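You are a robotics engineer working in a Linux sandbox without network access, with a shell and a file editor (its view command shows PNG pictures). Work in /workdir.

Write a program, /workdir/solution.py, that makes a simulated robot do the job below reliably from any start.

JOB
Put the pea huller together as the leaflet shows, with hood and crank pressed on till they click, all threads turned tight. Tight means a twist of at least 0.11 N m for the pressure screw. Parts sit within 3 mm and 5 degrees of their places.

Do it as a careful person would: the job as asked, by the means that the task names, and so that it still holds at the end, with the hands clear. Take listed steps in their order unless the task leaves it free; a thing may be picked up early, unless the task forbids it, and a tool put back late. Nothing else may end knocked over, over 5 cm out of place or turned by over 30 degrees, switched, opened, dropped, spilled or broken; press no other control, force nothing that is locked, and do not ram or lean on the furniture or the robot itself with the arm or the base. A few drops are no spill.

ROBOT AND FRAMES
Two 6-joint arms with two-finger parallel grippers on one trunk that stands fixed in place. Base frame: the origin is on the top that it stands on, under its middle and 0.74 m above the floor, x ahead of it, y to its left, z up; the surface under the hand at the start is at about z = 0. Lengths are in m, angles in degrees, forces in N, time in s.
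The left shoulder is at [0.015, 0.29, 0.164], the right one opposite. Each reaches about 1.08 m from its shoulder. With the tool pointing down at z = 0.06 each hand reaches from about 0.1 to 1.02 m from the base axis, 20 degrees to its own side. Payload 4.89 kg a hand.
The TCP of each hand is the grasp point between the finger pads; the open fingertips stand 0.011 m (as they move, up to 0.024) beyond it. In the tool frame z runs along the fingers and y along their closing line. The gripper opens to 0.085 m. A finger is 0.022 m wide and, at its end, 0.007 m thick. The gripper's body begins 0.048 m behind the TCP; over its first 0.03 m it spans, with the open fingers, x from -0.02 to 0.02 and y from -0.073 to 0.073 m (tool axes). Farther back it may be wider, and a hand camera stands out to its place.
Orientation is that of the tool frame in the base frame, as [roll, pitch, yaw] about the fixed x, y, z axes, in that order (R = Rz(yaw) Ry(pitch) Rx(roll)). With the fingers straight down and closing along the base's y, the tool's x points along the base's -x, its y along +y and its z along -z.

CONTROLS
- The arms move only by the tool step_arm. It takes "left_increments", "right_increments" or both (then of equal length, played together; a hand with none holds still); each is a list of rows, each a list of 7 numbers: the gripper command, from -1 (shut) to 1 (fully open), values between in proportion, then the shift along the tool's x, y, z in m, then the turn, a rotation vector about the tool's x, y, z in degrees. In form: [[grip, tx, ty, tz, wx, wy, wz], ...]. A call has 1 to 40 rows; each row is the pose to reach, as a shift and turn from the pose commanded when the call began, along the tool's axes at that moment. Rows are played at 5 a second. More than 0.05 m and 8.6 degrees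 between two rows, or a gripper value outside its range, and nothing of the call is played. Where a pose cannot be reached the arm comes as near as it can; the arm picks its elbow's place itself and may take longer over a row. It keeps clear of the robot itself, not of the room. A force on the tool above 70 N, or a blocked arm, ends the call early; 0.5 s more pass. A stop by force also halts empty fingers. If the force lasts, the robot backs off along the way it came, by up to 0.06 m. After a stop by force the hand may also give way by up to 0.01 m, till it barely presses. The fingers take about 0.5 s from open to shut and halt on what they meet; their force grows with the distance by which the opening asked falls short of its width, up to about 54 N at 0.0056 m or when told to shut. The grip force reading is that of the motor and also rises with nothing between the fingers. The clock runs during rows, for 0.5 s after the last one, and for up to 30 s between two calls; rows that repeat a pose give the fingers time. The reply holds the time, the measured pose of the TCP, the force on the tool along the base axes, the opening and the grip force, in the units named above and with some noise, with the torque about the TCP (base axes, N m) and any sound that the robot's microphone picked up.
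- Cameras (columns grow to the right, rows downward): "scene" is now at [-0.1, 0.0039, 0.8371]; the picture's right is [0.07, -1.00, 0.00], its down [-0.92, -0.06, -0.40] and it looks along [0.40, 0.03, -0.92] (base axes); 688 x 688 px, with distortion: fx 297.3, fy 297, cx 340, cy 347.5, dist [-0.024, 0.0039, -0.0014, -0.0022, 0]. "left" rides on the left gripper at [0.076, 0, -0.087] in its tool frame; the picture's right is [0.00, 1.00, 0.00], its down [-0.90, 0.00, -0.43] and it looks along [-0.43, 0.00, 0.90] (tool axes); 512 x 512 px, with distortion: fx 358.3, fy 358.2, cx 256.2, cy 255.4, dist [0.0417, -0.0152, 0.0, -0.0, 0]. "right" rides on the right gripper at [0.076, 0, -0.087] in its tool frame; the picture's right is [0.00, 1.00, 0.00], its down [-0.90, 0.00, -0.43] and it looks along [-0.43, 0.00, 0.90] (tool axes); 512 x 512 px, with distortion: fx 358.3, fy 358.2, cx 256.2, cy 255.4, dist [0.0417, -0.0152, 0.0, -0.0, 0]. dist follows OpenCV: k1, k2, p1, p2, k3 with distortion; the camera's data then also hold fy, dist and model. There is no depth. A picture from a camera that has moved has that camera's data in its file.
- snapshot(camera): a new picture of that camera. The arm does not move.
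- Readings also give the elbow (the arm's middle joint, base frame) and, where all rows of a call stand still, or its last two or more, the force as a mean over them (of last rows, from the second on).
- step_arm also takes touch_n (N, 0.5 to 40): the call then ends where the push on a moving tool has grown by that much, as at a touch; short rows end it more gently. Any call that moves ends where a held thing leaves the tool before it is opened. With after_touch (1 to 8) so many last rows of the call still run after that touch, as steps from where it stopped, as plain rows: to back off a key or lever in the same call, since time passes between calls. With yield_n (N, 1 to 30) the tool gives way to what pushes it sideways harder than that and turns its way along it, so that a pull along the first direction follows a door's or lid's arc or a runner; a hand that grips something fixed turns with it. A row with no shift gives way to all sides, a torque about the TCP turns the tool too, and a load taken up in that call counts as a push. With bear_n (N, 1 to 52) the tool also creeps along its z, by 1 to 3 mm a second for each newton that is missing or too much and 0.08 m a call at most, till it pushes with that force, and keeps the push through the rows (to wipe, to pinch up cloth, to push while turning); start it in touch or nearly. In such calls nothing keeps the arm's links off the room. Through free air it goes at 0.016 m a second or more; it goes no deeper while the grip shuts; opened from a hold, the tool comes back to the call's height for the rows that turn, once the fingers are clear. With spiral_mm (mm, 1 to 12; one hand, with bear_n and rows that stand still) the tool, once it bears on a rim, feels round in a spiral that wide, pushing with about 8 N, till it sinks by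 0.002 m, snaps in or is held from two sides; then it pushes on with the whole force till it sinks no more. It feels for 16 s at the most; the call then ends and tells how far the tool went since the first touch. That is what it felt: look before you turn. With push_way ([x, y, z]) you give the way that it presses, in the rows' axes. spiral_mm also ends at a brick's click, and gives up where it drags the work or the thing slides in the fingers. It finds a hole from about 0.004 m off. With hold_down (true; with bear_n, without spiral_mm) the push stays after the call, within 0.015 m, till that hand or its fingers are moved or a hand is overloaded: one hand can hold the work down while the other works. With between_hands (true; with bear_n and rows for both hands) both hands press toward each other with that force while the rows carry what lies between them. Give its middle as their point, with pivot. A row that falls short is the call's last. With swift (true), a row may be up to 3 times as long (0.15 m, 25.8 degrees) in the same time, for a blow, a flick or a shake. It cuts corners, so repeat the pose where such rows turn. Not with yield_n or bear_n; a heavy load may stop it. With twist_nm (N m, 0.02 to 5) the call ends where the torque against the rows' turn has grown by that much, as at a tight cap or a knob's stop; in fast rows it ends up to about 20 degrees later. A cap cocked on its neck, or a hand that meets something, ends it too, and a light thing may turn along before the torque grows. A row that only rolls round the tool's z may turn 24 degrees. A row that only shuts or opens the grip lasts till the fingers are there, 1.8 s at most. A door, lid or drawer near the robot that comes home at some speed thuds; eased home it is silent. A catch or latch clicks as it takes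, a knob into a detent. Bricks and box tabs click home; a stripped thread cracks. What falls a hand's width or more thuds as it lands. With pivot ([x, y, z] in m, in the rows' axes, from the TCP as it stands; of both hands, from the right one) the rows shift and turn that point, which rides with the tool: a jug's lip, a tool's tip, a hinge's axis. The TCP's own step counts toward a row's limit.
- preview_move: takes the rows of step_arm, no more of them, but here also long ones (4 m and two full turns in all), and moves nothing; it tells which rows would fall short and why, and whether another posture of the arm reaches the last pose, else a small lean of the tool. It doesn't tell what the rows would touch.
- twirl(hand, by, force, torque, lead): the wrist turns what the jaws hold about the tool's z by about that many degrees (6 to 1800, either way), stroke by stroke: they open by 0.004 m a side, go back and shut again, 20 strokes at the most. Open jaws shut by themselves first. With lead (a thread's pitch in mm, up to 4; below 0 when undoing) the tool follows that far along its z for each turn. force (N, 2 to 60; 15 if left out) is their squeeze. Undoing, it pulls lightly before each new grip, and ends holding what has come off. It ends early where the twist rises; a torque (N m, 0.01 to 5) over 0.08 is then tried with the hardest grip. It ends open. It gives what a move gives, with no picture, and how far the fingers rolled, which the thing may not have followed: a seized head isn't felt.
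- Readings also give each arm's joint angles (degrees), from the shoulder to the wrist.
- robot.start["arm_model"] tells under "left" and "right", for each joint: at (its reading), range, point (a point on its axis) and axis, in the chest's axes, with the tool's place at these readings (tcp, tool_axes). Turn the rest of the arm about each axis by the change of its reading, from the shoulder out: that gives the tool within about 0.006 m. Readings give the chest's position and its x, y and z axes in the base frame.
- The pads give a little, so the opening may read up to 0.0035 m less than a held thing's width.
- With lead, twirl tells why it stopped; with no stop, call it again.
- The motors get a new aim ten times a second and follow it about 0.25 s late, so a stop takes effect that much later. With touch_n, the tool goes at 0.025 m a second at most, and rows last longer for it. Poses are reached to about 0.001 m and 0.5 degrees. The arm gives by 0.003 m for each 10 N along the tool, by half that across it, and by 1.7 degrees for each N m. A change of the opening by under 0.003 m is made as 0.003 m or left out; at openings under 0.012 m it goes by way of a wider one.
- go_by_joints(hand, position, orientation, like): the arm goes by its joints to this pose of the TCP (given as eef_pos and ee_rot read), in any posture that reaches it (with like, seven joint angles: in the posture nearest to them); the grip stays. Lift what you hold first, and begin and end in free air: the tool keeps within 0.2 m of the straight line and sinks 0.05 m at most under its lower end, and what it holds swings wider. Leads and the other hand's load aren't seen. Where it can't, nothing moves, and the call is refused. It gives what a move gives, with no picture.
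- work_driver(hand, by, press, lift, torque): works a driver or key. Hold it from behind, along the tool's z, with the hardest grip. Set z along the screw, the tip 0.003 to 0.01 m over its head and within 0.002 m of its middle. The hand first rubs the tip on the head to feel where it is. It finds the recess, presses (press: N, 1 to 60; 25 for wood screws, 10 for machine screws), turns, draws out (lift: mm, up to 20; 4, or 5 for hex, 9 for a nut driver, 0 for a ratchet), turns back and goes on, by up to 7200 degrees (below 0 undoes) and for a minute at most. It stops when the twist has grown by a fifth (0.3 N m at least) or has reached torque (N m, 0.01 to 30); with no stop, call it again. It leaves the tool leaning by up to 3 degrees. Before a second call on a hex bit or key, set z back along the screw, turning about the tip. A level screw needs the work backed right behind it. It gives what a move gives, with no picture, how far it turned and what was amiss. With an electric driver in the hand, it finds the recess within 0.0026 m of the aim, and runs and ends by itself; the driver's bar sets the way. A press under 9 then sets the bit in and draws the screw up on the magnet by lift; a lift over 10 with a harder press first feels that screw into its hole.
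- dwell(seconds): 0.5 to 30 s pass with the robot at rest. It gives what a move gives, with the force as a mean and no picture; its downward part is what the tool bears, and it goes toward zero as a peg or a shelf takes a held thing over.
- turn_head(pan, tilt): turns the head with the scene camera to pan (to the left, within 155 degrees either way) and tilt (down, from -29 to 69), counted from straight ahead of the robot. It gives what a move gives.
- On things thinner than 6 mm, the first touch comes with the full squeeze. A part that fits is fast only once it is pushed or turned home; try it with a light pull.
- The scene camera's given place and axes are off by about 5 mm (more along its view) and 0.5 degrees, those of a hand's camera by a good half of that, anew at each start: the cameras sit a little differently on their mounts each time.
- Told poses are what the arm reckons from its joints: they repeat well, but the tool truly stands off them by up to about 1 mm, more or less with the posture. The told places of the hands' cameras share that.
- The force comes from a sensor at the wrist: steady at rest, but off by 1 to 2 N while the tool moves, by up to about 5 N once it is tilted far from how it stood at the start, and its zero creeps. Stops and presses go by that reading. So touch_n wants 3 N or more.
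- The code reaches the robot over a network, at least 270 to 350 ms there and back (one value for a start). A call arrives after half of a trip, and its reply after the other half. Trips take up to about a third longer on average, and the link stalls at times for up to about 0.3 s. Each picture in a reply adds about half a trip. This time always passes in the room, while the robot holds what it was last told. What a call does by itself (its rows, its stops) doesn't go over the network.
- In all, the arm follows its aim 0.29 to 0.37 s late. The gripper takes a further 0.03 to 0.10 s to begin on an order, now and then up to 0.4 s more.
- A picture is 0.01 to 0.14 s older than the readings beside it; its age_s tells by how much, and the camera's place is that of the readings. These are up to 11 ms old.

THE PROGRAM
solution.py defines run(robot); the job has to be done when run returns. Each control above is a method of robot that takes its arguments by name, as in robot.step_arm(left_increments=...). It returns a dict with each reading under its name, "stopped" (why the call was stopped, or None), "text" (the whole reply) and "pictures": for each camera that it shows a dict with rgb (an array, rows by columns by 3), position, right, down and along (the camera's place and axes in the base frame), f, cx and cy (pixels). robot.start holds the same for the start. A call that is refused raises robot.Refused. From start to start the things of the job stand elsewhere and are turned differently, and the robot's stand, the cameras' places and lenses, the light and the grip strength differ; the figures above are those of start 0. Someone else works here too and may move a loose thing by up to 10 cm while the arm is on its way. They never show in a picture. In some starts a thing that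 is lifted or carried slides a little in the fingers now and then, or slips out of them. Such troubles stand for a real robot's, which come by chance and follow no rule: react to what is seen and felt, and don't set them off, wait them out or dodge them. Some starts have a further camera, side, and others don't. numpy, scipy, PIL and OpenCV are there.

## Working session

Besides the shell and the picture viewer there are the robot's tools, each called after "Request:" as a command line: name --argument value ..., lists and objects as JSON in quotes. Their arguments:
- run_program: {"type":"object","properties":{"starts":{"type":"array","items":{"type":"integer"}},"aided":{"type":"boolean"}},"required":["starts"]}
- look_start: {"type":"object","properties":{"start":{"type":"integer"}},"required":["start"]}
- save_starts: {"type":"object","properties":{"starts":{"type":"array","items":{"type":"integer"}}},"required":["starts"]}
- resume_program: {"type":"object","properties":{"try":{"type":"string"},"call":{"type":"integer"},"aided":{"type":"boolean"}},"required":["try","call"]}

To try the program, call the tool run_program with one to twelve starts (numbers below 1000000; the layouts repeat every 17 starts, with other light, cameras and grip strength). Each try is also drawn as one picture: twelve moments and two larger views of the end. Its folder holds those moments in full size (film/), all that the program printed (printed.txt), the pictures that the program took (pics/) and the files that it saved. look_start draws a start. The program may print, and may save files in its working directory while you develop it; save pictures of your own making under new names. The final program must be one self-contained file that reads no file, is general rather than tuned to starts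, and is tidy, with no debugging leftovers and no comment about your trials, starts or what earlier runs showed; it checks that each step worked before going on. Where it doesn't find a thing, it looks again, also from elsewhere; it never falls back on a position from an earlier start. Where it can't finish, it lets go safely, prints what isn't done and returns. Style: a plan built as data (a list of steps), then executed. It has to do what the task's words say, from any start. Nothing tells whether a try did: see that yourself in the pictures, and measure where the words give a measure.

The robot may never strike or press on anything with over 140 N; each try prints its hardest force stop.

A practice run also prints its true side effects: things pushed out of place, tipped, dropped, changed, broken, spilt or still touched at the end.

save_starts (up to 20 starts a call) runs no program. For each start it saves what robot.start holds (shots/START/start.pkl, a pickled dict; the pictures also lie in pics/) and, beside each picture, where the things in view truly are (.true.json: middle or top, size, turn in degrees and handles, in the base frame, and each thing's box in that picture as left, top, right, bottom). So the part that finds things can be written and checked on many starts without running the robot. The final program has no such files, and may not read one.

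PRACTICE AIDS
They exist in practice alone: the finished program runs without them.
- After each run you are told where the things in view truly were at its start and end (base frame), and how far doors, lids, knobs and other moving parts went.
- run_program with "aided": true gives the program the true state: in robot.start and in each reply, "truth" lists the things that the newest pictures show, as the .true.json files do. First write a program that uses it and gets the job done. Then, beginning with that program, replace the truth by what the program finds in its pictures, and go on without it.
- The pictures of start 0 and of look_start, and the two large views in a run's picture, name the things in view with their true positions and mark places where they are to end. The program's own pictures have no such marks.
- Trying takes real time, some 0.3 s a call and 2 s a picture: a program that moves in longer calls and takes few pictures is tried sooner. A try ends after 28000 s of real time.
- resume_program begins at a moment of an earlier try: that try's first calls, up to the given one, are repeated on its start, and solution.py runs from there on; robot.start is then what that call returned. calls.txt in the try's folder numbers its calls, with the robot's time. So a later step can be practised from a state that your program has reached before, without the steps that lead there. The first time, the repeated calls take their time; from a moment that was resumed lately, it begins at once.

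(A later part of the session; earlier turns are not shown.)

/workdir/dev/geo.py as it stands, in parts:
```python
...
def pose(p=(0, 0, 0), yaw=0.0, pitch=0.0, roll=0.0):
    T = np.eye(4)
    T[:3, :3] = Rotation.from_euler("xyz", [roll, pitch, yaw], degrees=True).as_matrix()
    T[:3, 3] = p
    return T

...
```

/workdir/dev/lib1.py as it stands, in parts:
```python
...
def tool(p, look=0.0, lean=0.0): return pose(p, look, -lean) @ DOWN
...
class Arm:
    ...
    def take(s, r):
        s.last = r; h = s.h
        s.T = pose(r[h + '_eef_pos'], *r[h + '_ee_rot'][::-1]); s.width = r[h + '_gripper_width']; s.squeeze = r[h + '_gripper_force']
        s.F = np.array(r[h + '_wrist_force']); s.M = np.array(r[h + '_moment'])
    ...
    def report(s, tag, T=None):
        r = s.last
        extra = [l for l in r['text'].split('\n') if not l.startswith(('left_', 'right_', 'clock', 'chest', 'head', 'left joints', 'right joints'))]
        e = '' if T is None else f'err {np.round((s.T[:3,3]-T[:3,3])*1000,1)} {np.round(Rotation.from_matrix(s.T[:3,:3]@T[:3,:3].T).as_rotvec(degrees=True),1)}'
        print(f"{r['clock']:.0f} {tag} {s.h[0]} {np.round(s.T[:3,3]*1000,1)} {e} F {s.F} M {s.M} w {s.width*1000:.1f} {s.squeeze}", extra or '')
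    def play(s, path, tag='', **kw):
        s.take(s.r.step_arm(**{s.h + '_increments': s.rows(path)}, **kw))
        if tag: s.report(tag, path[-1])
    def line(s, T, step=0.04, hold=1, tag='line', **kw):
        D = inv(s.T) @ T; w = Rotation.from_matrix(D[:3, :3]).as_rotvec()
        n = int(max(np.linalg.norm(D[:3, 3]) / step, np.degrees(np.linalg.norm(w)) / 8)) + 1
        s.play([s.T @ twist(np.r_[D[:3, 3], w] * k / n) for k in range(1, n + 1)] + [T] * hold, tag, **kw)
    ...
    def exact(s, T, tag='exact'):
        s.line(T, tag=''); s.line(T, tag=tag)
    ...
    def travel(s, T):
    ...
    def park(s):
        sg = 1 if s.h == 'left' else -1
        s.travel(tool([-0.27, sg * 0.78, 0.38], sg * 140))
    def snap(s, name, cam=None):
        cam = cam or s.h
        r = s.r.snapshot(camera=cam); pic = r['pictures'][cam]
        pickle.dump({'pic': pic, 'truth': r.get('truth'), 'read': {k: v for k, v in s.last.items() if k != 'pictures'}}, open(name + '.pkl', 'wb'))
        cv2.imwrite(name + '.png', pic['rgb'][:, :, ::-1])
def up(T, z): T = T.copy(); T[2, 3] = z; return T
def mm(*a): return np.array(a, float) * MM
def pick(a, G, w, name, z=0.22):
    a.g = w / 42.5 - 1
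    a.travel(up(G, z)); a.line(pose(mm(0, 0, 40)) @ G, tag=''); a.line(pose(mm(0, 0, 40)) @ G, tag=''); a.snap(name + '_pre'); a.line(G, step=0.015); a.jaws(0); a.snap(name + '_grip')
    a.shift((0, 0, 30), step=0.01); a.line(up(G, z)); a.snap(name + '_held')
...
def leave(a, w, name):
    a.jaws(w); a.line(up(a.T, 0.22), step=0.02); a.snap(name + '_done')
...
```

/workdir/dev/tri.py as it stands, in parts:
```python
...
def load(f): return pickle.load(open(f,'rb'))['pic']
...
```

View /workdir/start0/pics/000_scene.png

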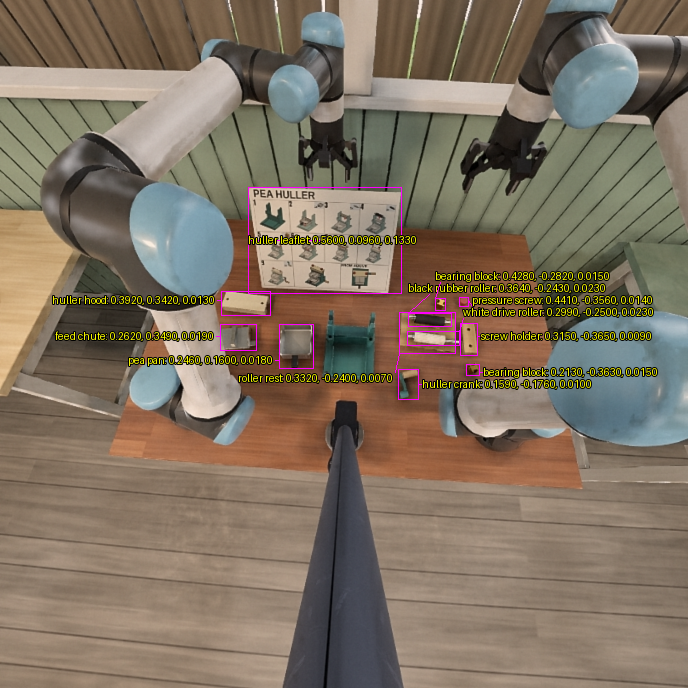

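```bash
cd /workdir && ls runs/007_start0 runs/003_start0 shots/3 shots/3/pics; cat runs/007_start0/calls.txt | tail -40; cat runs/007_start0/printed.txt | tail -30; cat shots/3/pics/000_scene.true.json | head -c 5000
```

```text
runs/003_start0:
calls.txt
chute00.pkl
chute00.png
chute01.pkl
chute01.png
chute02.pkl
chute02.png
chute03.pkl
chute03.png
chute04.pkl
chute04.png
crank00.pkl
crank00.png
crank01.pkl
crank01.png
crank02.pkl
crank02.png
crank03.pkl
crank03.png
film
film.png
frame00.pkl
frame00.png
frame01.pkl
frame01.png
frame02.pkl
frame02.png
frame03.pkl
frame03.png
frame04.pkl
frame04.png
frame05.pkl
frame05.png
holder00.pkl
holder00.png
holder01.pkl
holder01.png
hood00.pkl
hood00.png
hood01.pkl
hood01.png
hood02.pkl
hood02.png
hood03.pkl
hood03.png
pan00.pkl
pan00.png
pan01.pkl
pan01.png
pan02.pkl
pan02.png
pics
printed.txt
roll00.pkl
roll00.png
roll01.pkl
roll01.png
roll02.pkl
roll02.png
roll03.pkl
roll03.png
small00.pkl
small00.png
small01.pkl
small01.png
small02.pkl
small02.png
small03.pkl
small03.png
solution.py

runs/007_start0:
block2_above.pkl
block2_above.png
block2_done.pkl
block2_done.png
block2_grip.pkl
block2_grip.png
block2_held.pkl
block2_held.png
block2_pre.pkl
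block2_pre.png
block2_seat.pkl
block2_seat.png
calls.txt
chute_above.pkl
chute_above.png
chute_done.pkl
chute_done.png
chute_grip.pkl
chute_grip.png
chute_held.pkl
chute_held.png
chute_pre.pkl
chute_pre.png
chute_seat.pkl
chute_seat.png
film
film.png
hood_above.pkl
hood_above.png
hood_done.pkl
hood_done.png
hood_grip.pkl
hood_grip.png
hood_held.pkl
hood_held.png
hood_pre.pkl
hood_pre.png
hood_press.pkl
hood_press.png
hood_seat.pkl
hood_seat.png
pics
printed.txt
solution.py
under0.pkl
under0.png
under1.pkl
under1.png
v1.pkl
v1.png

shots/3:
pics
start.pkl

shots/3/pics:
000_left.json
000_left.png
000_left.true.json
000_right.json
000_right.png
000_right.true.json
000_scene.json
000_scene.png
000_scene.true.json
135 268.8 s step_arm
136 270.7 s step_arm
137 272.1 s step_arm
138 272.4 s snapshot
139 274.3 s step_arm
140 276.1 s step_arm
141 276.4 s snapshot
142 278.3 s step_arm
143 280.4 s step_arm
144 280.7 s snapshot
145 284.1 s step_arm
146 286.9 s step_arm
147 287.1 s snapshot
148 288.9 s step_arm
149 289.2 s snapshot
150 292.1 s step_arm
151 294.1 s step_arm
152 295.7 s step_arm
153 297.1 s step_arm
154 297.3 s snapshot
155 299.7 s step_arm
156 299.9 s snapshot
157 301.7 s step_arm
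158 303.2 s step_arm
159 304.9 s step_arm
160 306.5 s step_arm
161 308.1 s step_arm
162 309.7 s step_arm
163 311.3 s step_arm
164 312.9 s step_arm
165 314.5 s step_arm
166 316.1 s step_arm
167 317.7 s step_arm
168 319.2 s step_arm
169 320.8 s step_arm
170 322.4 s step_arm
171 322.7 s snapshot
172 325.9 s step_arm
173 327.9 s step_arm
174 328.2 s snapshot
258 travel r [270.  -50.1 270.3] err [ 0.  -0.1  0.3] [ 0.1  0.1 -0.1] F [-0.4  0.8 -1.3] M [-0.06 -0.04 -0.04] w 30.0 0.1 
260 travel r [ 299.8 -299.4  300.6] err [-0.2  0.6  0.6] [-0.  -0.1 -0.1] F [0.8 0.1 0.3] M [-0.02  0.13  0.01] w 30.0 0.0 
269 travel l [393.1 342.3 221.3] err [ 0.7 -0.2  1.3] [-0.2 -0.5  0.2] F [ 0.   0.5 -0.7] M [-0.09  0.    0.  ] w 76.4 0.0 
274 line l [392.9 343.   28.6] err [0.5 0.5 0.6] [0.  0.2 0.3] F [-0.1  0.3  0. ] M [-0.05  0.    0.  ] w 76.4 0.0 
276 jaws l [392.7 342.9  28.6] err [-0.2 -0.1  0. ] [ 0.   0.1 -0.1] F [-0.3  0.7 -0.3] M [-0.15  0.09 -0.03] w 56.0 53.4 
278 line l [392.7 342.9  58.8] err [0.  0.  0.2] [0. 0. 0.] F [ 0.3  0.2 -2.7] M [-0.04  0.06 -0.02] w 56.0 53.2 
280 line l [391.3 343.7 219.9] err [-1.1  1.2 -0.1] [-0.2 -0.3  0.2] F [-0.1  0.2 -3. ] M [-0.02  0.   -0.01] w 56.0 53.1 
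284 travel l [298.9  -0.7 399.2] err [-1.1 -0.7 -0.8] [-0.  -0.1 -0.1] F [ 0.3  0.2 -1.8] M [-0.03  0.06 -0.02] w 56.0 53.0 
287 travel r [ 300.5 -160.   329.9] err [ 0.5 -0.  -0.1] [-0.5 -0.2  0. ] F [-4.   1.9 -3.7] M [ 0.35 -0.23 -0.66] w 30.0 0.1 
289 travel r [ 269.1 -150.3  329.2] err [-0.9 -0.3 -0.8] [ 0.6 -0.1 -0. ] F [-5.   1.9 -3. ] M [ 0.26 -0.37 -0.83] w 30.0 0.0 
292 travel r [ 300.8 -349.5  301.4] err [0.8 0.5 1.4] [-0.2  0.  -0.1] F [ 0.9  0.2 -0.2] M [-0.04  0.13  0.  ] w 30.0 0.0 
294 travel l [290.8  -0.1 221. ] err [-0.1  0.1  1. ] [ 0.1 -0.  -0.1] F [ 0.2  0.4 -2.1] M [-0.07  0.04  0.01] w 56.0 53.7 
297 exact l [291.    0.1 179.8] err [ 0.1  0.3 -0.2] [ 0.1  0.1 -0.1] F [ 0.1  0.2 -1.8] M [-0.04  0.02  0.01] w 56.0 52.9 
300 seat l [291.   -0.  172.6] err [ 0.1  0.2 22.6] [-0.7  0.2 -0.2] F [-0.3  0.2 -1.4] M [-0.09 -0.03  0.01] w 56.0 53.3 ["stopped in row 7 (left hand): the force on the tool changed by as much as was asked; the commanded pose now lies on the row's line, as far along as the tool got"]
302 line l [290.8  -0.2 171.3] err [-0.2 -0.2  0.2] [ 0.5 -0.  -0. ] F [ 0.   0.4 -2.1] M [-0.07  0.01  0.  ] w 56.0 53.2 
303 line l [290.7  -0.1 169.8] err [-0.1  0.1  0. ] [0. 0. 0.] F [ 0.   0.  -1.7] M [-0.01  0.03  0.  ] w 56.0 53.4 
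305 line l [290.9   0.1 168.3] err [0.2 0.2 0. ] [0. 0. 0.] F [ 0.4  0.3 -1.6] M [-0.05  0.06  0.  ] w 56.0 53.6 
306 line l [290.8   0.1 166.5] err [-0.1  0.  -0.3] [0. 0. 0.] F [ 0.1  0.2 -1.6] M [-0.04  0.03  0.01] w 56.0 53.0 
308 line l [290.9   0.1 165.3] err [0.1 0.  0.3] [0. 0. 0.] F [ 0.   0.2 -1.5] M [-0.05  0.01  0.02] w 56.0 53.2 
310 line l [290.9   0.  163.5] err [ 0.  -0.1 -0.3] [0. 0. 0.] F [-0.4  0.  -2.2] M [-0.02 -0.05  0.02] w 56.0 53.1 
311 line l [290.8   0.1 162.4] err [-0.1  0.1  0.4] [0. 0. 0.] F [-0.2  0.6 -2. ] M [-0.08 -0.02  0.01] w 56.0 53.5 
313 line l [290.8  -0.1 160.9] err [ 0.  -0.2  0. ] [0. 0. 0.] F [-0.3  0.1 -2.1] M [-0.02 -0.02  0.02] w 56.0 53.5 
314 line l [290.3   0.2 159.3] err [-0.5  0.3 -0.1] [ 0.1  0.1 -0. ] F [-1.5  1.1 -2. ] M [0.   0.09 0.01] w 56.0 52.8 
316 line l [290.4   0.1 158.3] err [ 0.1 -0.1  0.5] [ 0.1 -0.1  0. ] F [-0.6  0.8 -0.1] M [-0.01 -0.01  0.01] w 56.0 53.4 
318 line l [290.4   0.2 158.1] err [0.  0.1 1.3] [ 0.1 -0.   0. ] F [-0.3  0.6  2.4] M [0.09 0.   0.01] w 56.0 53.7 
319 line l [290.4   0.1 158. ] err [ 0.  -0.1  1.4] [ 0.1 -0.   0. ] F [-1.1  0.6  5.7] M [ 0.17 -0.02  0.02] w 56.0 53.3 
321 line l [290.4   0.  158. ] err [ 0.  -0.1  1.5] [0. 0. 0.] F [-2.1  1.5 10.2] M [ 0.18 -0.01  0.01] w 56.0 53.4 
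322 line l [290.4   0.  157.9] err [0.  0.  1.4] [0. 0. 0.] F [-2.1  2.4 13.2] M [0.16 0.08 0.02] w 56.0 53.4 
326 jaws l [290.3   0.  158. ] err [-0.1  0.   0.1] [0. 0. 0.] F [ 0.1  0.5 -0.1] M [-0.08  0.01  0.02] w 76.4 0.2 
328 line l [290.3   0.3 214.2] err [ 0.   0.3 -5.8] [-0.5 -0.   0.5] F [ 0.  -0.4 -0.7] M [0.04 0.01 0.  ] w 76.4 0.1 
{"time_s": 0.0, "things": [{"name": "pea pan", "centre": [0.125, 0.176, 0.018], "size": [0.092, 0.138, 0.036], "yaw": 167.0, "tilt": 0, "foot_top_z": [0.0, 0.036], "box": [238, 392, 299, 439]}, {"name": "white drive roller", "centre": [0.288, -0.239, 0.023], "size": [0.03, 0.03, 0.156], "yaw": 68.0, "tilt": 90, "foot_top_z": [0.008, 0.038], "box": [400, 345, 460, 360]}, {"name": "black rubber roller", "centre": [0.353, -0.234, 0.023], "size": [0.03, 0.03, 0.132], "yaw": 9.0, "tilt": 90, "foot_top_z": [0.008, 0.038], "box": [401, 325, 450, 338]}, {"name": "bearing block", "centre": [0.116, -0.077, 0.015], "size": [0.021, 0.022, 0.03], "yaw": 162.0, "tilt": 0, "foot_top_z": [0.0, 0.03], "box": [365, 412, 376, 425]}, {"name": "bearing block", "centre": [0.221, -0.26, 0.015], "size": [0.021, 0.022, 0.03], "yaw": -19.0, "tilt": 0, "foot_top_z": [0.0, 0.03], "box": [434, 371, 446, 384]}, {"name": "feed chute", "centre": [0.274, 0.214, 0.019], "size": [0.128, 0.071, 0.038], "yaw": -4.0, "tilt": 0, "foot_top_z": [0.0, 0.038], "box": [240, 336, 275, 382]}, {"name": "huller hood", "centre": [0.434, 0.352, 0.013], "size": [0.14, 0.056, 0.026], "yaw": 38.0, "tilt": 0, "foot_top_z": [0.0, 0.026], "box": [194, 284, 238, 332]}, {"name": "pressure screw", "centre": [0.46, -0.174, 0.014], "size": [0.026, 0.026, 0.028], "yaw": 159.0, "tilt": 0, "foot_top_z": [0.0, 0.028], "box": [396, 294, 405, 304]}, {"name": "pressure screw", "centre": [0.343, -0.428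, 0.014], "size": [0.026, 0.026, 0.028], "yaw": 7.0, "tilt": 0, "foot_top_z": [0.0, 0.028], "box": [491, 330, 502, 340]}, {"name": "huller crank", "centre": [0.144, -0.164, 0.01], "size": [0.075, 0.02, 0.072], "yaw": -9.0, "tilt": 90, "foot_top_z": [0.0, 0.02], "box": [389, 392, 421, 422]}, {"name": "huller leaflet", "centre": [0.617, 0.003, 0.133], "size": [0.42, 0.193, 0.265], "yaw": -96.0, "tilt": 0, "foot_top_z": [0.0, 0.265], "box": [258, 166, 425, 292]}, {"name": "screw holder", "centre": [0.315, -0.365, 0.009], "size": [0.1, 0.04, 0.017], "yaw": 0.0, "tilt": 0, "foot_top_z": [0.0, 0.017], "box": [462, 329, 485, 364]}]}
```

```bash
cd /workdir && python3 - <<'E'
import json
for t in json.load(open('shots/0/pics/000_scene.true.json'))['things']: print(t['name'],t['centre'],t['yaw'])
import pickle,glob
for f in sorted(glob.glob('runs/003_start0/*.pkl')):
    d=pickle.load(open(f,'rb'))
    for t in (d['truth'] or []):
        if 'screw' in t['name'] and 'holder' not in t['name']: print(f,t['centre'])
E
python3 dev/mont.py runs/003_start0/holder0*.png runs/003_start0/small0[01].png runs/003_start0/crank0[01].png -o tmp/m.jpg -c 3
```

```text
pea pan [0.246, 0.16, 0.018] -86.0
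white drive roller [0.299, -0.25, 0.023] 70.0
black rubber roller [0.364, -0.243, 0.023] 11.0
bearing block [0.213, -0.363, 0.015] 111.0
bearing block [0.428, -0.282, 0.015] -21.0
feed chute [0.262, 0.349, 0.019] 98.0
huller hood [0.392, 0.342, 0.013] 86.0
pressure screw [0.441, -0.356, 0.014] 170.0
huller crank [0.159, -0.176, 0.01] 15.0
huller leaflet [0.56, 0.096, 0.133] -89.0
roller rest [0.332, -0.24, 0.007] -94.0
screw holder [0.315, -0.365, 0.009] 0.0
runs/003_start0/chute00.pkl [0.441, -0.356, 0.014]
runs/003_start0/chute01.pkl [0.441, -0.356, 0.014]
runs/003_start0/chute02.pkl [0.441, -0.356, 0.014]
runs/003_start0/chute03.pkl [0.441, -0.356, 0.014]
runs/003_start0/chute04.pkl [0.441, -0.356, 0.014]
runs/003_start0/crank00.pkl [0.081, -0.276, 0.014]
runs/003_start0/crank00.pkl [0.441, -0.356, 0.014]
runs/003_start0/crank01.pkl [0.081, -0.276, 0.014]
runs/003_start0/crank01.pkl [0.441, -0.356, 0.014]
runs/003_start0/crank02.pkl [0.081, -0.276, 0.014]
runs/003_start0/crank02.pkl [0.441, -0.356, 0.014]
runs/003_start0/crank03.pkl [0.081, -0.276, 0.014]
runs/003_start0/crank03.pkl [0.441, -0.356, 0.014]
runs/003_start0/frame00.pkl [0.081, -0.276, 0.014]
runs/003_start0/frame00.pkl [0.441, -0.356, 0.014]
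runs/003_start0/frame01.pkl [0.081, -0.276, 0.014]
runs/003_start0/frame01.pkl [0.441, -0.356, 0.014]
runs/003_start0/frame02.pkl [0.081, -0.276, 0.014]
runs/003_start0/frame02.pkl [0.441, -0.356, 0.014]
runs/003_start0/frame03.pkl [0.081, -0.276, 0.014]
runs/003_start0/frame03.pkl [0.441, -0.356, 0.014]
runs/003_start0/frame04.pkl [0.081, -0.276, 0.014]
runs/003_start0/frame04.pkl [0.441, -0.356, 0.014]
runs/003_start0/frame05.pkl [0.081, -0.276, 0.014]
runs/003_start0/frame05.pkl [0.441, -0.356, 0.014]
runs/003_start0/holder00.pkl [0.081, -0.276, 0.014]
runs/003_start0/holder00.pkl [0.441, -0.356, 0.014]
runs/003_start0/holder01.pkl [0.081, -0.276, 0.014]
runs/003_start0/holder01.pkl [0.441, -0.356, 0.014]
runs/003_start0/hood00.pkl [0.441, -0.356, 0.014]
runs/003_start0/hood01.pkl [0.441, -0.356, 0.014]
runs/003_start0/hood02.pkl [0.441, -0.356, 0.014]
runs/003_start0/hood03.pkl [0.081, -0.276, 0.014]
runs/003_start0/hood03.pkl [0.441, -0.356, 0.014]
runs/003_start0/pan00.pkl [0.441, -0.356, 0.014]
runs/003_start0/pan01.pkl [0.441, -0.356, 0.014]
runs/003_start0/pan02.pkl [0.441, -0.356, 0.014]
runs/003_start0/roll00.pkl [0.081, -0.276, 0.014]
runs/003_start0/roll00.pkl [0.441, -0.356, 0.014]
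runs/003_start0/roll01.pkl [0.081, -0.276, 0.014]
runs/003_start0/roll01.pkl [0.441, -0.356, 0.014]
runs/003_start0/roll02.pkl [0.081, -0.276, 0.014]
runs/003_start0/roll02.pkl [0.441, -0.356, 0.014]
runs/003_start0/roll03.pkl [0.081, -0.276, 0.014]
runs/003_start0/roll03.pkl [0.441, -0.356, 0.014]
runs/003_start0/small00.pkl [0.081, -0.276, 0.014]
runs/003_start0/small00.pkl [0.441, -0.356, 0.014]
runs/003_start0/small01.pkl [0.081, -0.276, 0.014]
runs/003_start0/small01.pkl [0.441, -0.356, 0.014]
runs/003_start0/small02.pkl [0.081, -0.276, 0.014]
runs/003_start0/small02.pkl [0.441, -0.356, 0.014]
runs/003_start0/small03.pkl [0.081, -0.276, 0.014]
runs/003_start0/small03.pkl [0.441, -0.356, 0.014]
```

View /workdir/tmp/m.jpg

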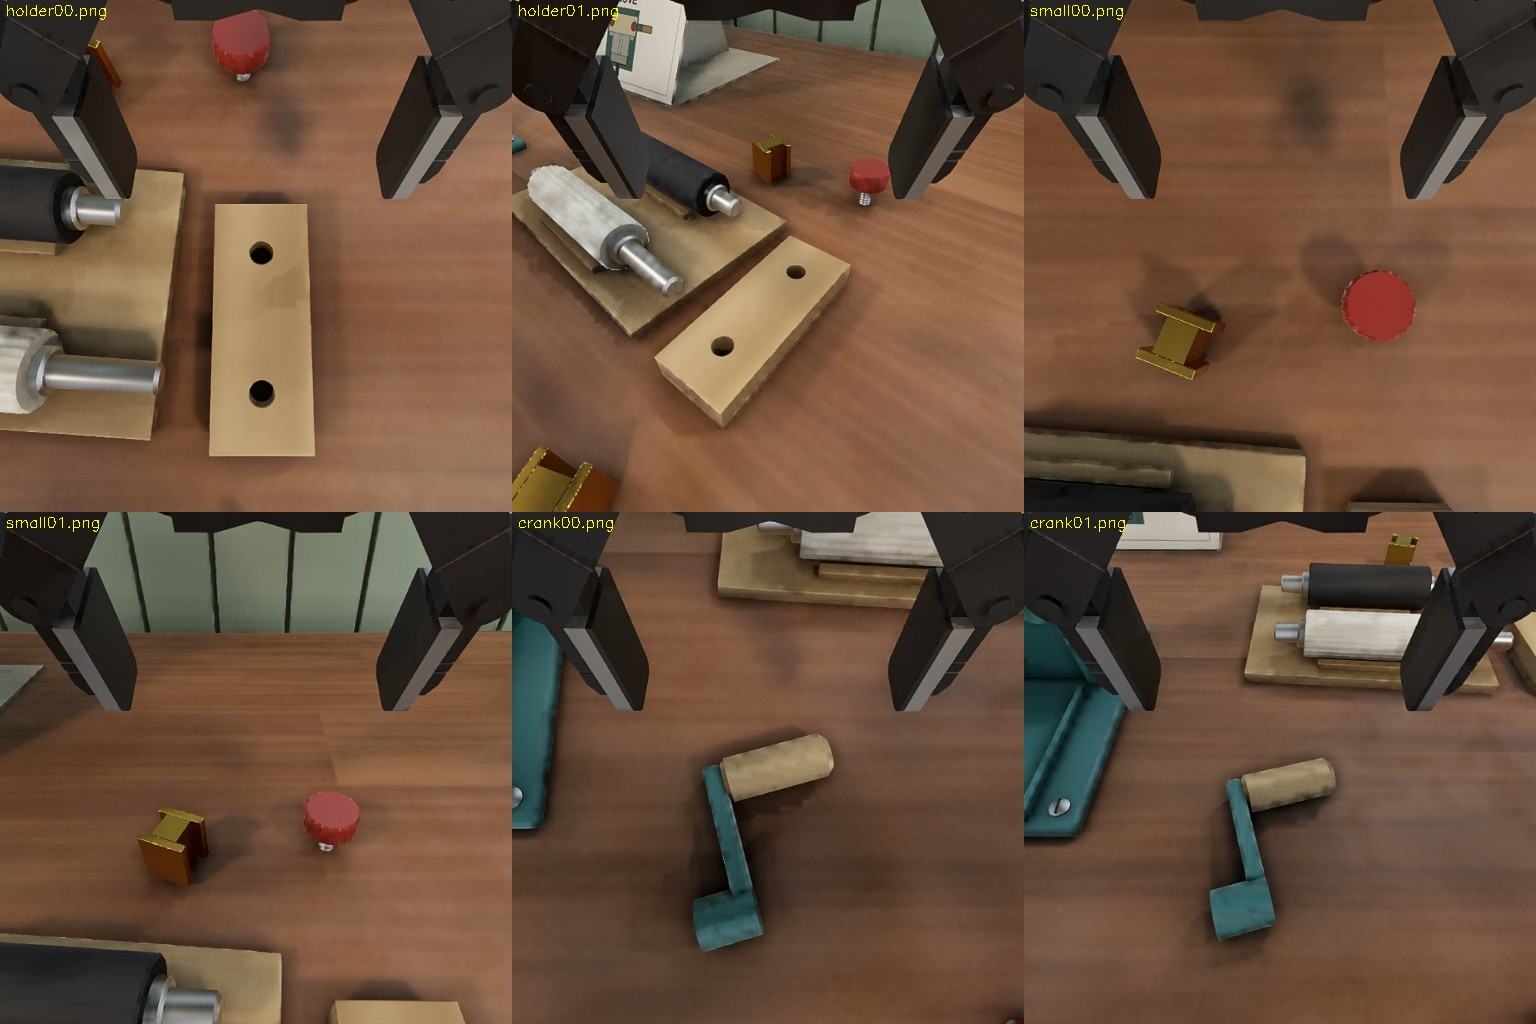

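```bash
cd /workdir && cat > dev/e7.py <<'E'
F = pose((0.2909, -0.0002, 0))
def run(robot):
    L, R = Arm(robot, 'left'), Arm(robot, 'right')
    for f in (15, 20, 25, 30, 35, 40, 45, 50):
        L.play([L.T] * 8, f'bear{f}', bear_n=f)
        if 'click' in L.last['text']: break
    print(L.last['text'], L.last.keys())
    L.snap('hood_press'); leave(L, 76, 'hood')
    g = tool(mm(0, 0, 38), 0)
    L.travel(tool([0.3, 0.2, 0.3], -90, 0))
    L.travel(tool([0.3, 0.1, 0.22], -90, 45)); L.snap('side')
    L.park()
    pick(R, pose((0.441, -0.356, 0), 0) @ g, 50, 'screw1', 0.24)
    P = F @ pose(mm(0, -57, 150)) @ g
    R.travel(up(P, 0.24)); R.exact(pose(mm(0, 0, 10)) @ P); R.snap('screw1_above')
    R.line(pose(mm(0, 0, -15)) @ P, step=0.002, touch_n=4, tag='touch'); R.snap('screw1_touch')
    for k in range(6):
        R.take(robot.twirl(hand='right', by=360, force=15, torque=0.15, lead=1.25)); R.report('twirl'); R.snap(f'tw{k}')
        if k == 0: print(R.last['text'], R.last.keys())
E
cat dev/geo.py dev/lib1.py dev/e7.py > solution.py
```

```text
(no output)
```

Request:
resume_program --try "007_start0" --call 170 --aided true

```text
start 0: the program ran to its end; ended at 523 s after 45 calls; force stops 0; side effects: none; picture: runs/008_start0/film.png
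truly, at the start (base frame, m): pea pan middle [0.246, 0.16, 0.018], turned -86.0 degrees; white drive roller middle [0.299, -0.25, 0.023], turned 70.0 degrees; black rubber roller middle [0.364, -0.243, 0.023], turned 11.0 degrees; bearing block middle [0.213, -0.363, 0.015], turned 111.0 degrees; bearing block middle [0.428, -0.282, 0.015], turned -21.0 degrees; feed chute middle [0.262, 0.349, 0.019], turned 98.0 degrees; huller hood middle [0.392, 0.342, 0.013], turned 86.0 degrees; pressure screw middle [0.441, -0.356, 0.014], turned 170.0 degrees; huller crank middle [0.159, -0.176, 0.01], turned 15.0 degrees; huller leaflet middle [0.56, 0.096, 0.133], turned -89.0 degrees; roller rest middle [0.332, -0.24, 0.007], turned -94.0 degrees; screw holder middle [0.315, -0.365, 0.009], turned 0.0 degrees
truly, at the end (base frame, m): pea pan middle [0.202, 0.001, 0.026], turned -90.0 degrees; white drive roller middle [0.289, -0.011, 0.08], turned 0.0 degrees; black rubber roller middle [0.29, 0.0, 0.11], turned 180.0 degrees; bearing block middle [0.29, 0.057, 0.131], turned -90.0 degrees; feed chute middle [0.235, 0.0, 0.086], turned -90.0 degrees; huller hood middle [0.29, 0.0, 0.141], turned 90.0 degrees; pressure screw middle [0.081, -0.276, 0.014], turned -21.0 degrees; pressure screw middle [0.29, -0.057, 0.161], turned 171.0 degrees; huller crank middle [0.159, -0.176, 0.01], turned 15.0 degrees; roller rest middle [0.333, -0.24, 0.007], turned -94.0 degrees; huller leaflet middle [0.56, 0.096, 0.133], turned -89.0 degrees; screw holder middle [0.315, -0.365, 0.009], turned 0.0 degrees
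0.08  0.04] w 25.5 53.8 ["stopped in row 6 (right hand): the force on the tool changed by as much as was asked; the commanded pose now lies on the row's line, as far along as the tool got"]
416 twirl r [291.  -57.3 189. ]  F [ 1.1 -0.1 -0.1] M [0.01 0.15 0.  ] w 37.5 0.1 ['fingers rolled: 360.0', 'strokes: 4']
clock: 415.8
left_eef_pos: [-0.2701, 0.7788, 0.3797]
left_ee_rot: [-179.9, -0.1, -39.7]
left_wrist_force: [0.3, 0.9, -0.5]
left_mean force: [0.43, 0.65, -0.51]
left_moment: [-0.13, 0.04, 0.01]
left_gripper_width: 0.0767
left_gripper_force: 0.1
left_joint angles: [-148.6, -2.9, 0.0, 88.0, 85.0, 89.9, -8.4]
left_elbow: [0.0821, 0.415, 0.588]
right_eef_pos: [0.291, -0.0573, 0.189]
right_ee_rot: [179.7, -0.6, -179.5]
right_wrist_force: [1.1, -0.1, -0.1]
right_mean force: [1.16, 0.19, -0.12]
right_moment: [0.01, 0.15, 0.0]
right_gripper_width: 0.0375
right_gripper_force: 0.1
right_joint angles: [39.0, -6.9, 0.0, 120.1, 112.9, 89.4, 38.5]
right_elbow: [0.0161, -0.447, 0.5861]
chest position: [0.0002, 0.0001, 0.1641]
chest axes: [[1.0, 0.0, 0.0], [0.0, 1.0, 0.0], [0.0, 0.0, 1.0]]
head pan, tilt: [3.8, 66.6]
fingers rolled: 360.0
strokes: 4 dict_keys(['stopped', 'text', 'clock', 'left_eef_pos', 'left_ee_rot', 'left_wrist_force', 'left_mean force', 'left_moment', 'left_gripper_width', 'left_gripper_force', 'left_joint angles', 'left_elbow', 'right_eef_pos', 'right_ee_rot', 'right_wrist_force', 'right_mean force', 'right_moment', 'right_gripper_width', 'right_gripper_force', 'right_joint angles', 'right_elbow', 'chest position', 'chest axes', 'head pan, tilt', 'fingers rolled', 'strokes', 'truth', 'pictures'])
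446 twirl r [291.4 -57.2 187.5]  F [ 0.4  0.3 -0.3] M [-0.04  0.05  0.01] w 37.5 0.1 ['fingers rolled: 360.0', 'strokes: 4']
485 twirl r [290.9 -57.3 185.7]  F [ 0.4  0.4 -0.2] M [-0.06  0.06  0.  ] w 37.5 0.0 ['fingers rolled: 308.0', 'strokes: 5', 'stopped: the twist at the wrist rose to the torque asked for']
498 twirl r [290.9 -57.3 186. ]  F [ 0.1 -0.2 -0.4] M [0.02 0.01 0.  ] w 37.5 0.1 ['fingers rolled: 0.0', 'strokes: 2', 'stopped: the twist at the wrist rose to the torque asked for']
510 twirl r [290.8 -57.2 186.2]  F [ 0.2 -0.2  0.1] M [0.04 0.04 0.  ] w 37.5 0.0 ['fingers rolled: 0.0', 'strokes: 2', 'stopped: the twist at the wrist rose to the torque asked for']
522 twirl r [290.5 -57.3 186.2]  F [ 0.1 -0.4  0.2] M [0.06 0.01 0.  ] w 37.5 0.0 ['fingers rolled: 0.0', 'strokes: 2', 'stopped: the twist at the wrist rose to the torque asked for']
```

```bash
cd /workdir && cut -c1-260 runs/008_start0/printed.txt | grep -v '^left_\|^right_' | head -50; python3 dev/mont.py runs/008_start0/{hood_press,hood_done,side,screw1_pre,screw1_grip,screw1_above,screw1_touch,tw0,tw2}.png -o tmp/m.jpg -c 3; python3 - <<'E'
import pickle
for k in ['screw1_above','screw1_touch']+['tw%d'%i for i in range(6)]:
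    d=pickle.load(open(f'/workdir/runs/008_start0/{k}.pkl','rb'))
    print(k,[(t['name'],t['centre'],t['yaw'],t['foot_top_z']) for t in d['truth'] if t['name'] in('pressure screw','huller hood')])
E
```

```text
325 bear15 l [290.4  -0.2 157.9] err [ 0.  -0.1  0. ] [-0.1  0.  -0. ] F [-2.2  2.3 13.2] M [0.19 0.09 0.01] w 56.0 53.1 
328 bear20 l [290.4  -0.2 157.9] err [0. 0. 0.] [0. 0. 0.] F [-3.2  3.5 18.4] M [0.18 0.08 0.02] w 56.0 53.1 
330 bear25 l [290.4  -0.3 157.8] err [ 0.  -0.1 -0.1] [0. 0. 0.] F [-4.5  4.8 25.7] M [0.23 0.12 0.02] w 56.0 53.5 
333 bear30 l [290.4  -0.3 157.8] err [0. 0. 0.] [-0.1  0.  -0. ] F [-4.7  5.5 28.1] M [0.18 0.15 0.02] w 56.0 53.3 
335 bear35 l [290.    0.5 156.6] err [-0.4  0.8 -1.2] [-0.2  0.   0. ] F [-9.7  6.4 33.8] M [ 0.12  0.02 -0.02] w 56.0 53.9 ['heard: snap']
338 bear40 l [290.    0.3 156.2] err [ 0.  -0.2 -0.4] [-0.2  0.   0.1] F [-10.4   7.7  38.4] M [0.05 0.18 0.06] w 56.0 53.2 
340 bear45 l [289.9  -1.1 146. ] err [ -0.1  -1.4 -10.2] [-0.2 -0.1  0. ] F [-10.8   4.7  39.2] M [0.02 0.13 0.1 ] w 56.0 53.2 
343 bear50 l [290.   -1.9 126.8] err [  0.1  -0.8 -19.2] [ 0.2 -0.2  0.1] F [-13.8   5.1  47.3] M [ 0.62  0.67 -0.14] w 56.3 53.0 
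clock: 343.0
left joints allow a turn about the tool's z of: [130.0, -220.0]
chest position: [0.0002, 0.0001, 0.1641]
chest axes: [[1.0, 0.0, 0.0004], [0.0, 1.0, 0.0], [-0.0004, 0.0, 1.0]]
head pan, tilt: [3.8, 66.6] dict_keys(['stopped', 'text', 'clock', 'left_eef_pos', 'left_ee_rot', 'left_wrist_force', 'left_mean force', 'left_moment', 'left_gripper_width', 'left_gripper_force', 'left_joint angles', 'left_elbow', 'right_eef_pos', 'right_ee_ro
346 jaws l [290.   -1.9 126.6] err [ 0.   0.  -0.2] [0. 0. 0.] F [ 0.   0.  -0.5] M [-0.02  0.02  0.  ] w 76.7 0.2 
348 line l [291.2  -0.5 203.7] err [  1.2   1.4 -16.3] [0. 0. 0.] F [-0.2  0.3 -0.8] M [-0.07 -0.01 -0.01] w 76.7 0.0 
351 travel l [298.7 199.1 300.1] err [-1.3 -0.9  0.1] [-0.3 -0.2  0. ] F [ 0.4  0.1 -0.4] M [-0.02  0.06 -0.02] w 76.7 0.1 
353 travel l [300.8 101.4 219.4] err [ 0.8  1.4 -0.6] [ 0.6  0.3 -0.1] F [-0.5 -0.4  0.6] M [ 0.05 -0.07  0.02] w 76.7 0.1 
363 travel l [-270.5  778.5  379.7] err [-0.5 -1.5 -0.3] [ 0.2 -0.3  0.3] F [ 0.4  0.7 -0.4] M [-0.1   0.07  0.01] w 76.7 0.0 
366 travel r [ 441.2 -356.4  240.2] err [ 0.2 -0.4  0.2] [0.  0.  0.1] F [ 0.4  0.3 -0.6] M [-0.04  0.05  0.  ] w 50.1 0.1 
372 line r [ 441.1 -355.9   38. ] err [0.1 0.1 0. ] [-0.   0.  -0.3] F [ 0.6 -0.4  0.1] M [0.05 0.08 0.01] w 50.1 0.2 
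374 jaws r [ 441.1 -355.9   38.1] err [0.  0.  0.1] [ 0.  -0.   0.3] F [ 0.5 -0.1  0.5] M [0.02 0.06 0.  ] w 25.5 53.9 
376 line r [ 440.9 -355.8   68. ] err [-0.2  0.1 -0.1] [0. 0. 0.] F [-0.1  0.  -0.6] M [ 0.01 -0.02  0.  ] w 25.5 53.6 
378 line r [ 440.5 -356.3  240.4] err [-0.5 -0.3  0.4] [ 0. -0. -0.] F [-0.2 -0.2 -0.4] M [ 0.02 -0.03  0.  ] w 25.5 53.6 
382 travel r [290.8 -57.2 239.8] err [-0.1 -0.  -0.2] [ 0.  -0.1 -0. ] F [ 0.6  0.3 -0.2] M [-0.04  0.09 -0.01] w 25.5 53.9 
384 exact r [291.1 -57.  197.9] err [ 0.2  0.2 -0.1] [ 0.  -0.1 -0. ] F [ 0.3 -0.1 -0.3] M [0.01 0.03 0.02] w 25.5 54.3 
387 touch r [290.7 -57.1 191.2] err [-0.2  0.1 18.2] [-0.3 -0.   0.1] F [0.3 0.6 0.6] M [-0.12  0.08  0.04] w 25.5 53.8 ["stopped in row 6 (right hand): the force on the tool changed by as much as was asked; the commanded pose now lies on the row's line, as fa
416 twirl r [291.  -57.3 189. ]  F [ 1.1 -0.1 -0.1] M [0.01 0.15 0.  ] w 37.5 0.1 ['fingers rolled: 360.0', 'strokes: 4']
clock: 415.8
chest position: [0.0002, 0.0001, 0.1641]
chest axes: [[1.0, 0.0, 0.0], [0.0, 1.0, 0.0], [0.0, 0.0, 1.0]]
head pan, tilt: [3.8, 66.6]
fingers rolled: 360.0
strokes: 4 dict_keys(['stopped', 'text', 'clock', 'left_eef_pos', 'left_ee_rot', 'left_wrist_force', 'left_mean force', 'left_moment', 'left_gripper_width', 'left_gripper_force', 'left_joint angles', 'left_elbow', 'right_eef_pos', 'right_ee_rot', 'right_wrist_
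446 twirl r [291.4 -57.2 187.5]  F [ 0.4  0.3 -0.3] M [-0.04  0.05  0.01] w 37.5 0.1 ['fingers rolled: 360.0', 'strokes: 4']
485 twirl r [290.9 -57.3 185.7]  F [ 0.4  0.4 -0.2] M [-0.06  0.06  0.  ] w 37.5 0.0 ['fingers rolled: 308.0', 'strokes: 5', 'stopped: the twist at the wrist rose to the torque asked for']
498 twirl r [290.9 -57.3 186. ]  F [ 0.1 -0.2 -0.4] M [0.02 0.01 0.  ] w 37.5 0.1 ['fingers rolled: 0.0', 'strokes: 2', 'stopped: the twist at the wrist rose to the torque asked for']
510 twirl r [290.8 -57.2 186.2]  F [ 0.2 -0.2  0.1] M [0.04 0.04 0.  ] w 37.5 0.0 ['fingers rolled: 0.0', 'strokes: 2', 'stopped: the twist at the wrist rose to the torque asked for']
522 twirl r [290.5 -57.3 186.2]  F [ 0.1 -0.4  0.2] M [0.06 0.01 0.  ] w 37.5 0.0 ['fingers rolled: 0.0', 'strokes: 2', 'stopped: the twist at the wrist rose to the torque asked for']
screw1_above [('huller hood', [0.29, 0.0, 0.141], 90.0, [0.128, 0.154]), ('pressure screw', [0.081, -0.276, 0.014], -21.0, [0.0, 0.028]), ('pressure screw', [0.291, -0.057, 0.174], 169.0, [0.159, 0.188])]
screw1_touch [('huller hood', [0.29, 0.0, 0.141], 90.0, [0.128, 0.154]), ('pressure screw', [0.081, -0.276, 0.014], -21.0, [0.0, 0.028]), ('pressure screw', [0.29, -0.057, 0.167], 169.0, [0.153, 0.181])]
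tw0 [('huller hood', [0.29, 0.0, 0.141], 90.0, [0.128, 0.154]), ('pressure screw', [0.081, -0.276, 0.014], -21.0, [0.0, 0.028]), ('pressure screw', [0.29, -0.057, 0.165], 168.0, [0.151, 0.179])]
tw1 [('huller hood', [0.29, 0.0, 0.141], 90.0, [0.128, 0.154]), ('pressure screw', [0.081, -0.276, 0.014], -21.0, [0.0, 0.028]), ('pressure screw', [0.29, -0.057, 0.163], 166.0, [0.149, 0.177])]
tw2 [('huller hood', [0.29, 0.0, 0.141], 90.0, [0.128, 0.154]), ('pressure screw', [0.081, -0.276, 0.014], -21.0, [0.0, 0.028]), ('pressure screw', [0.29, -0.057, 0.161], 174.0, [0.147, 0.175])]
tw3 [('huller hood', [0.29, 0.0, 0.141], 90.0, [0.128, 0.154]), ('pressure screw', [0.081, -0.276, 0.014], -21.0, [0.0, 0.028]), ('pressure screw', [0.29, -0.057, 0.161], 172.0, [0.147, 0.175])]
tw4 [('huller hood', [0.29, 0.0, 0.141], 90.0, [0.128, 0.154]), ('pressure screw', [0.081, -0.276, 0.014], -21.0, [0.0, 0.028]), ('pressure screw', [0.29, -0.057, 0.161], 171.0, [0.147, 0.175])]
tw5 [('huller hood', [0.29, 0.0, 0.141], 90.0, [0.128, 0.154]), ('pressure screw', [0.081, -0.276, 0.014], -21.0, [0.0, 0.028]), ('pressure screw', [0.29, -0.057, 0.161], 171.0, [0.147, 0.175])]
```

View /workdir/tmp/m.jpg

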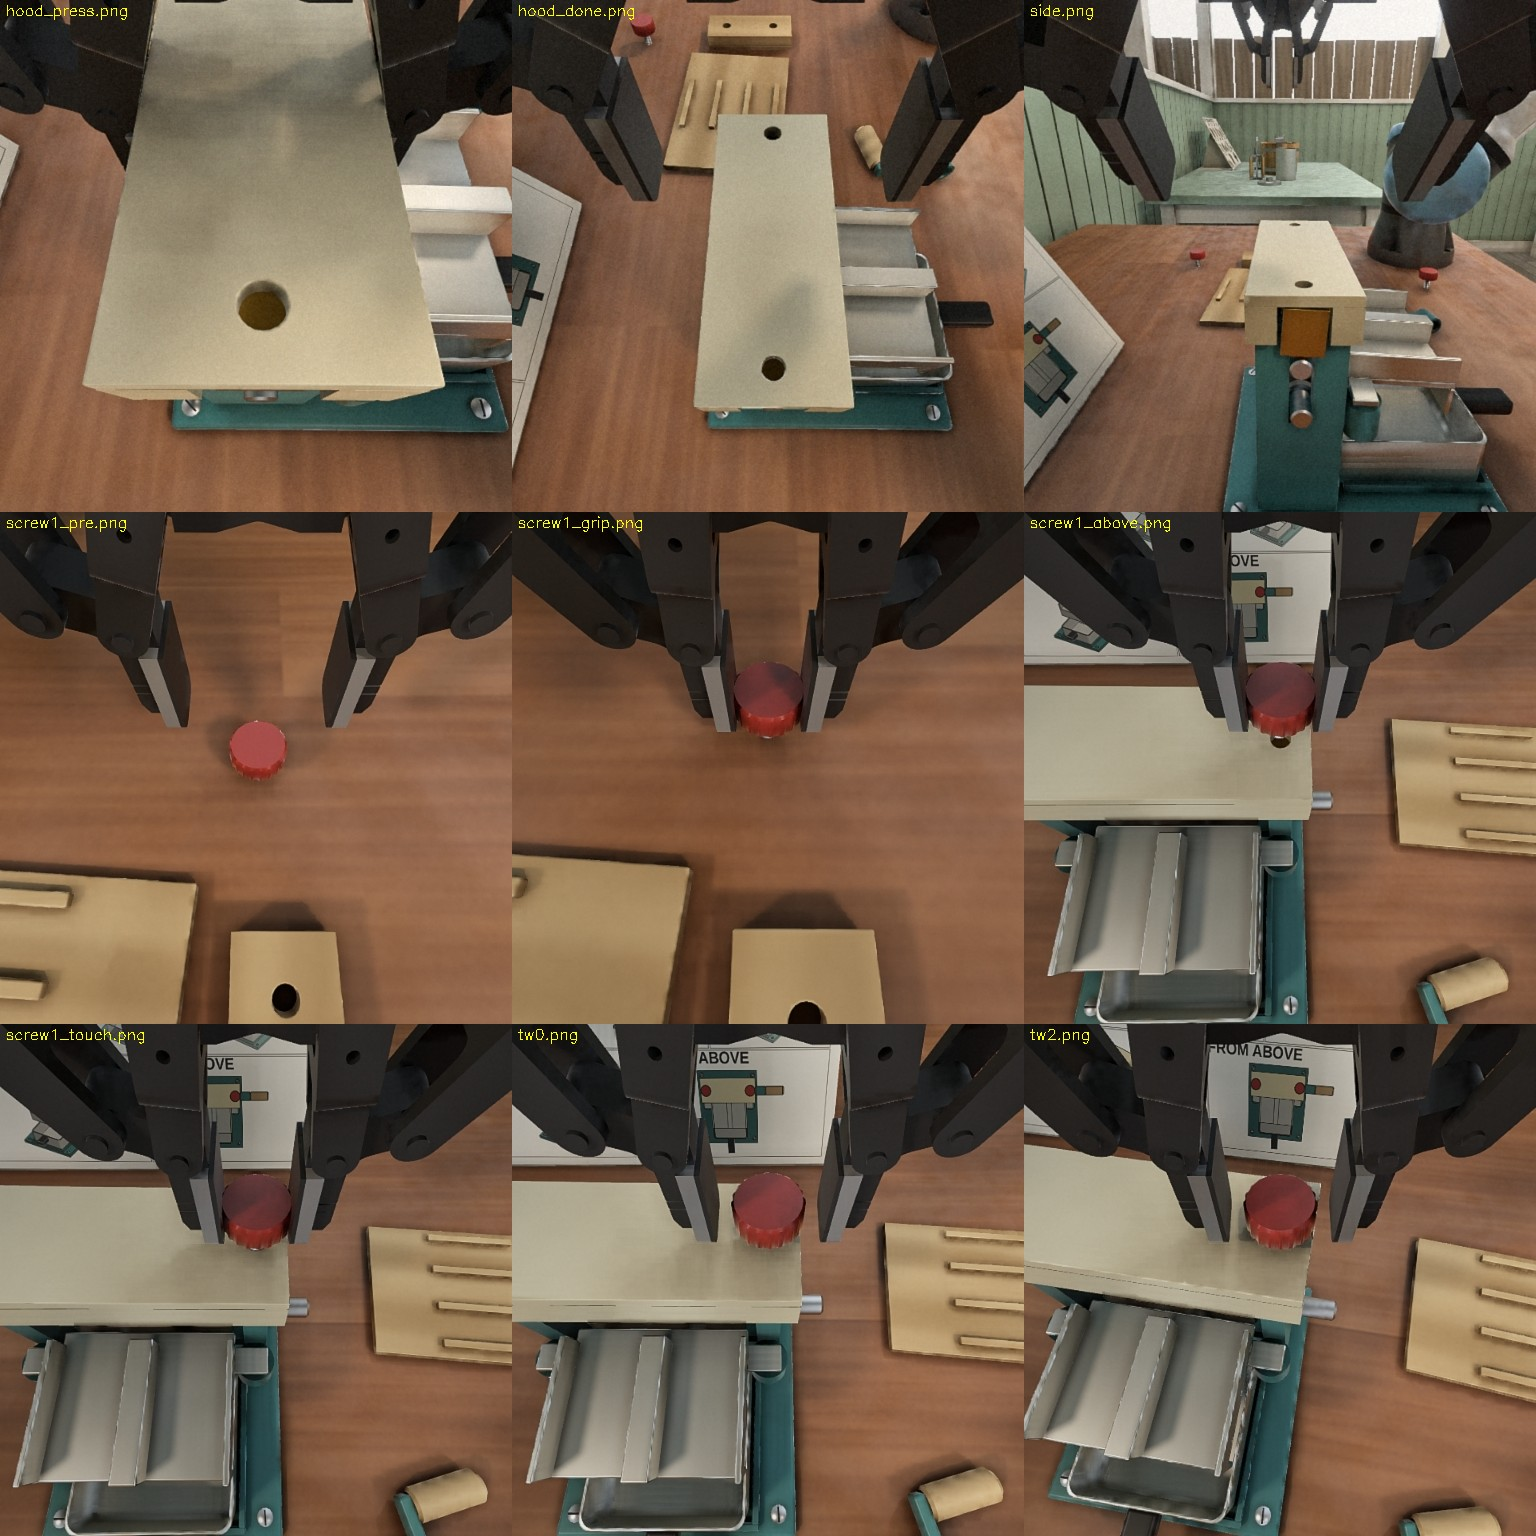

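```bash
cd /workdir && tail -12 runs/008_start0/calls.txt; cd dev && python3 f_parts.py crank; cd ..; cat > dev/e8.py <<'E'
F = pose((0.2905, -0.0002, 0))
def run(robot):
    L, R = Arm(robot, 'left'), Arm(robot, 'right')
    R.g = 37.5 / 42.5 - 1
    R.line(up(R.T, 0.26)); R.park()
    g = tool(mm(0, 0, 38), -90)
    pick(L, pose((0.081, -0.276, 0), 0) @ g, 50, 'screw2', 0.26)
    P = F @ pose(mm(0, 57, 150)) @ g
    L.travel(up(P, 0.26)); L.exact(pose(mm(0, 0, 10)) @ P); L.snap('screw2_above')
    L.line(pose(mm(0, 0, -15)) @ P, step=0.002, touch_n=4, tag='touch'); L.snap('screw2_touch')
    L.take(robot.twirl(hand='left', by=1500, force=15, torque=0.16, lead=2)); L.report('twirl'); L.snap('tw')
    L.g = 50 / 42.5 - 1
    L.line(up(L.T, 0.26))
    C = pose((0.159, -0.176, 0.010), 15) @ pose(mm(-27.5, 35.5, 0))
    g = tool(mm(55, -50, 17), 90)
    pick(L, C @ g, 45, 'crank', 0.26)
    P = F @ pose(mm(0, -89, 80)) @ g
    L.travel(up(pose(mm(0, -12, 0)) @ P, 0.26)); L.line(pose(mm(0, -12, 0)) @ P); L.exact(pose(mm(0, -8, 0)) @ P); L.snap('crank_front')
    L.line(pose(mm(0, 28, 0)) @ P, step=0.002, touch_n=6, tag='slip'); L.snap('crank_on')
E
cat dev/geo.py dev/lib1.py dev/e8.py > solution.py
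```

```text
204 415.8 s twirl
205 416.1 s snapshot
206 446.0 s twirl
207 446.3 s snapshot
208 484.8 s twirl
209 485.2 s snapshot
210 497.5 s twirl
211 497.8 s snapshot
212 509.8 s twirl
213 510.1 s snapshot
214 522.4 s twirl
215 522.7 s snapshot
crank
{'r': '10.09+-0.05', 'l': '24.29+-0.09', 'ax': '61.64+-0.14', 'ay0': '-24.25+-0.09', 'ay1': '-16.00+-0.09', 'az': '5.90+-0.07', 'hx': '54.91+-0.09', 'hr': '10.16+-0.04', 'hy0': '-69.21+-0.19', 'hy1': '-25.04+-0.16', 'br': '5.37+-0.22'}
pose [ 0.1236 -0.1491  0.0093] [ 0.003  -0.4251 15.4596] mount [ 0.0213 -0.5461 -3.9974] [-0.0491  0.0767  0.0014] rms 0.3470280077233914
```

View /workdir/runs/008_start0/film.png

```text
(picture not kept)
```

```bash
cd /workdir && sed -i 's/C = pose((0.159, -0.176, 0.010), 15) @ pose(mm(-27.5, 35.5, 0))/C = pose((0.1236, -0.1491, 0.010), 15.46)/' dev/e8.py && cat dev/geo.py dev/lib1.py dev/e8.py > solution.py
```

```text
(no output)
```

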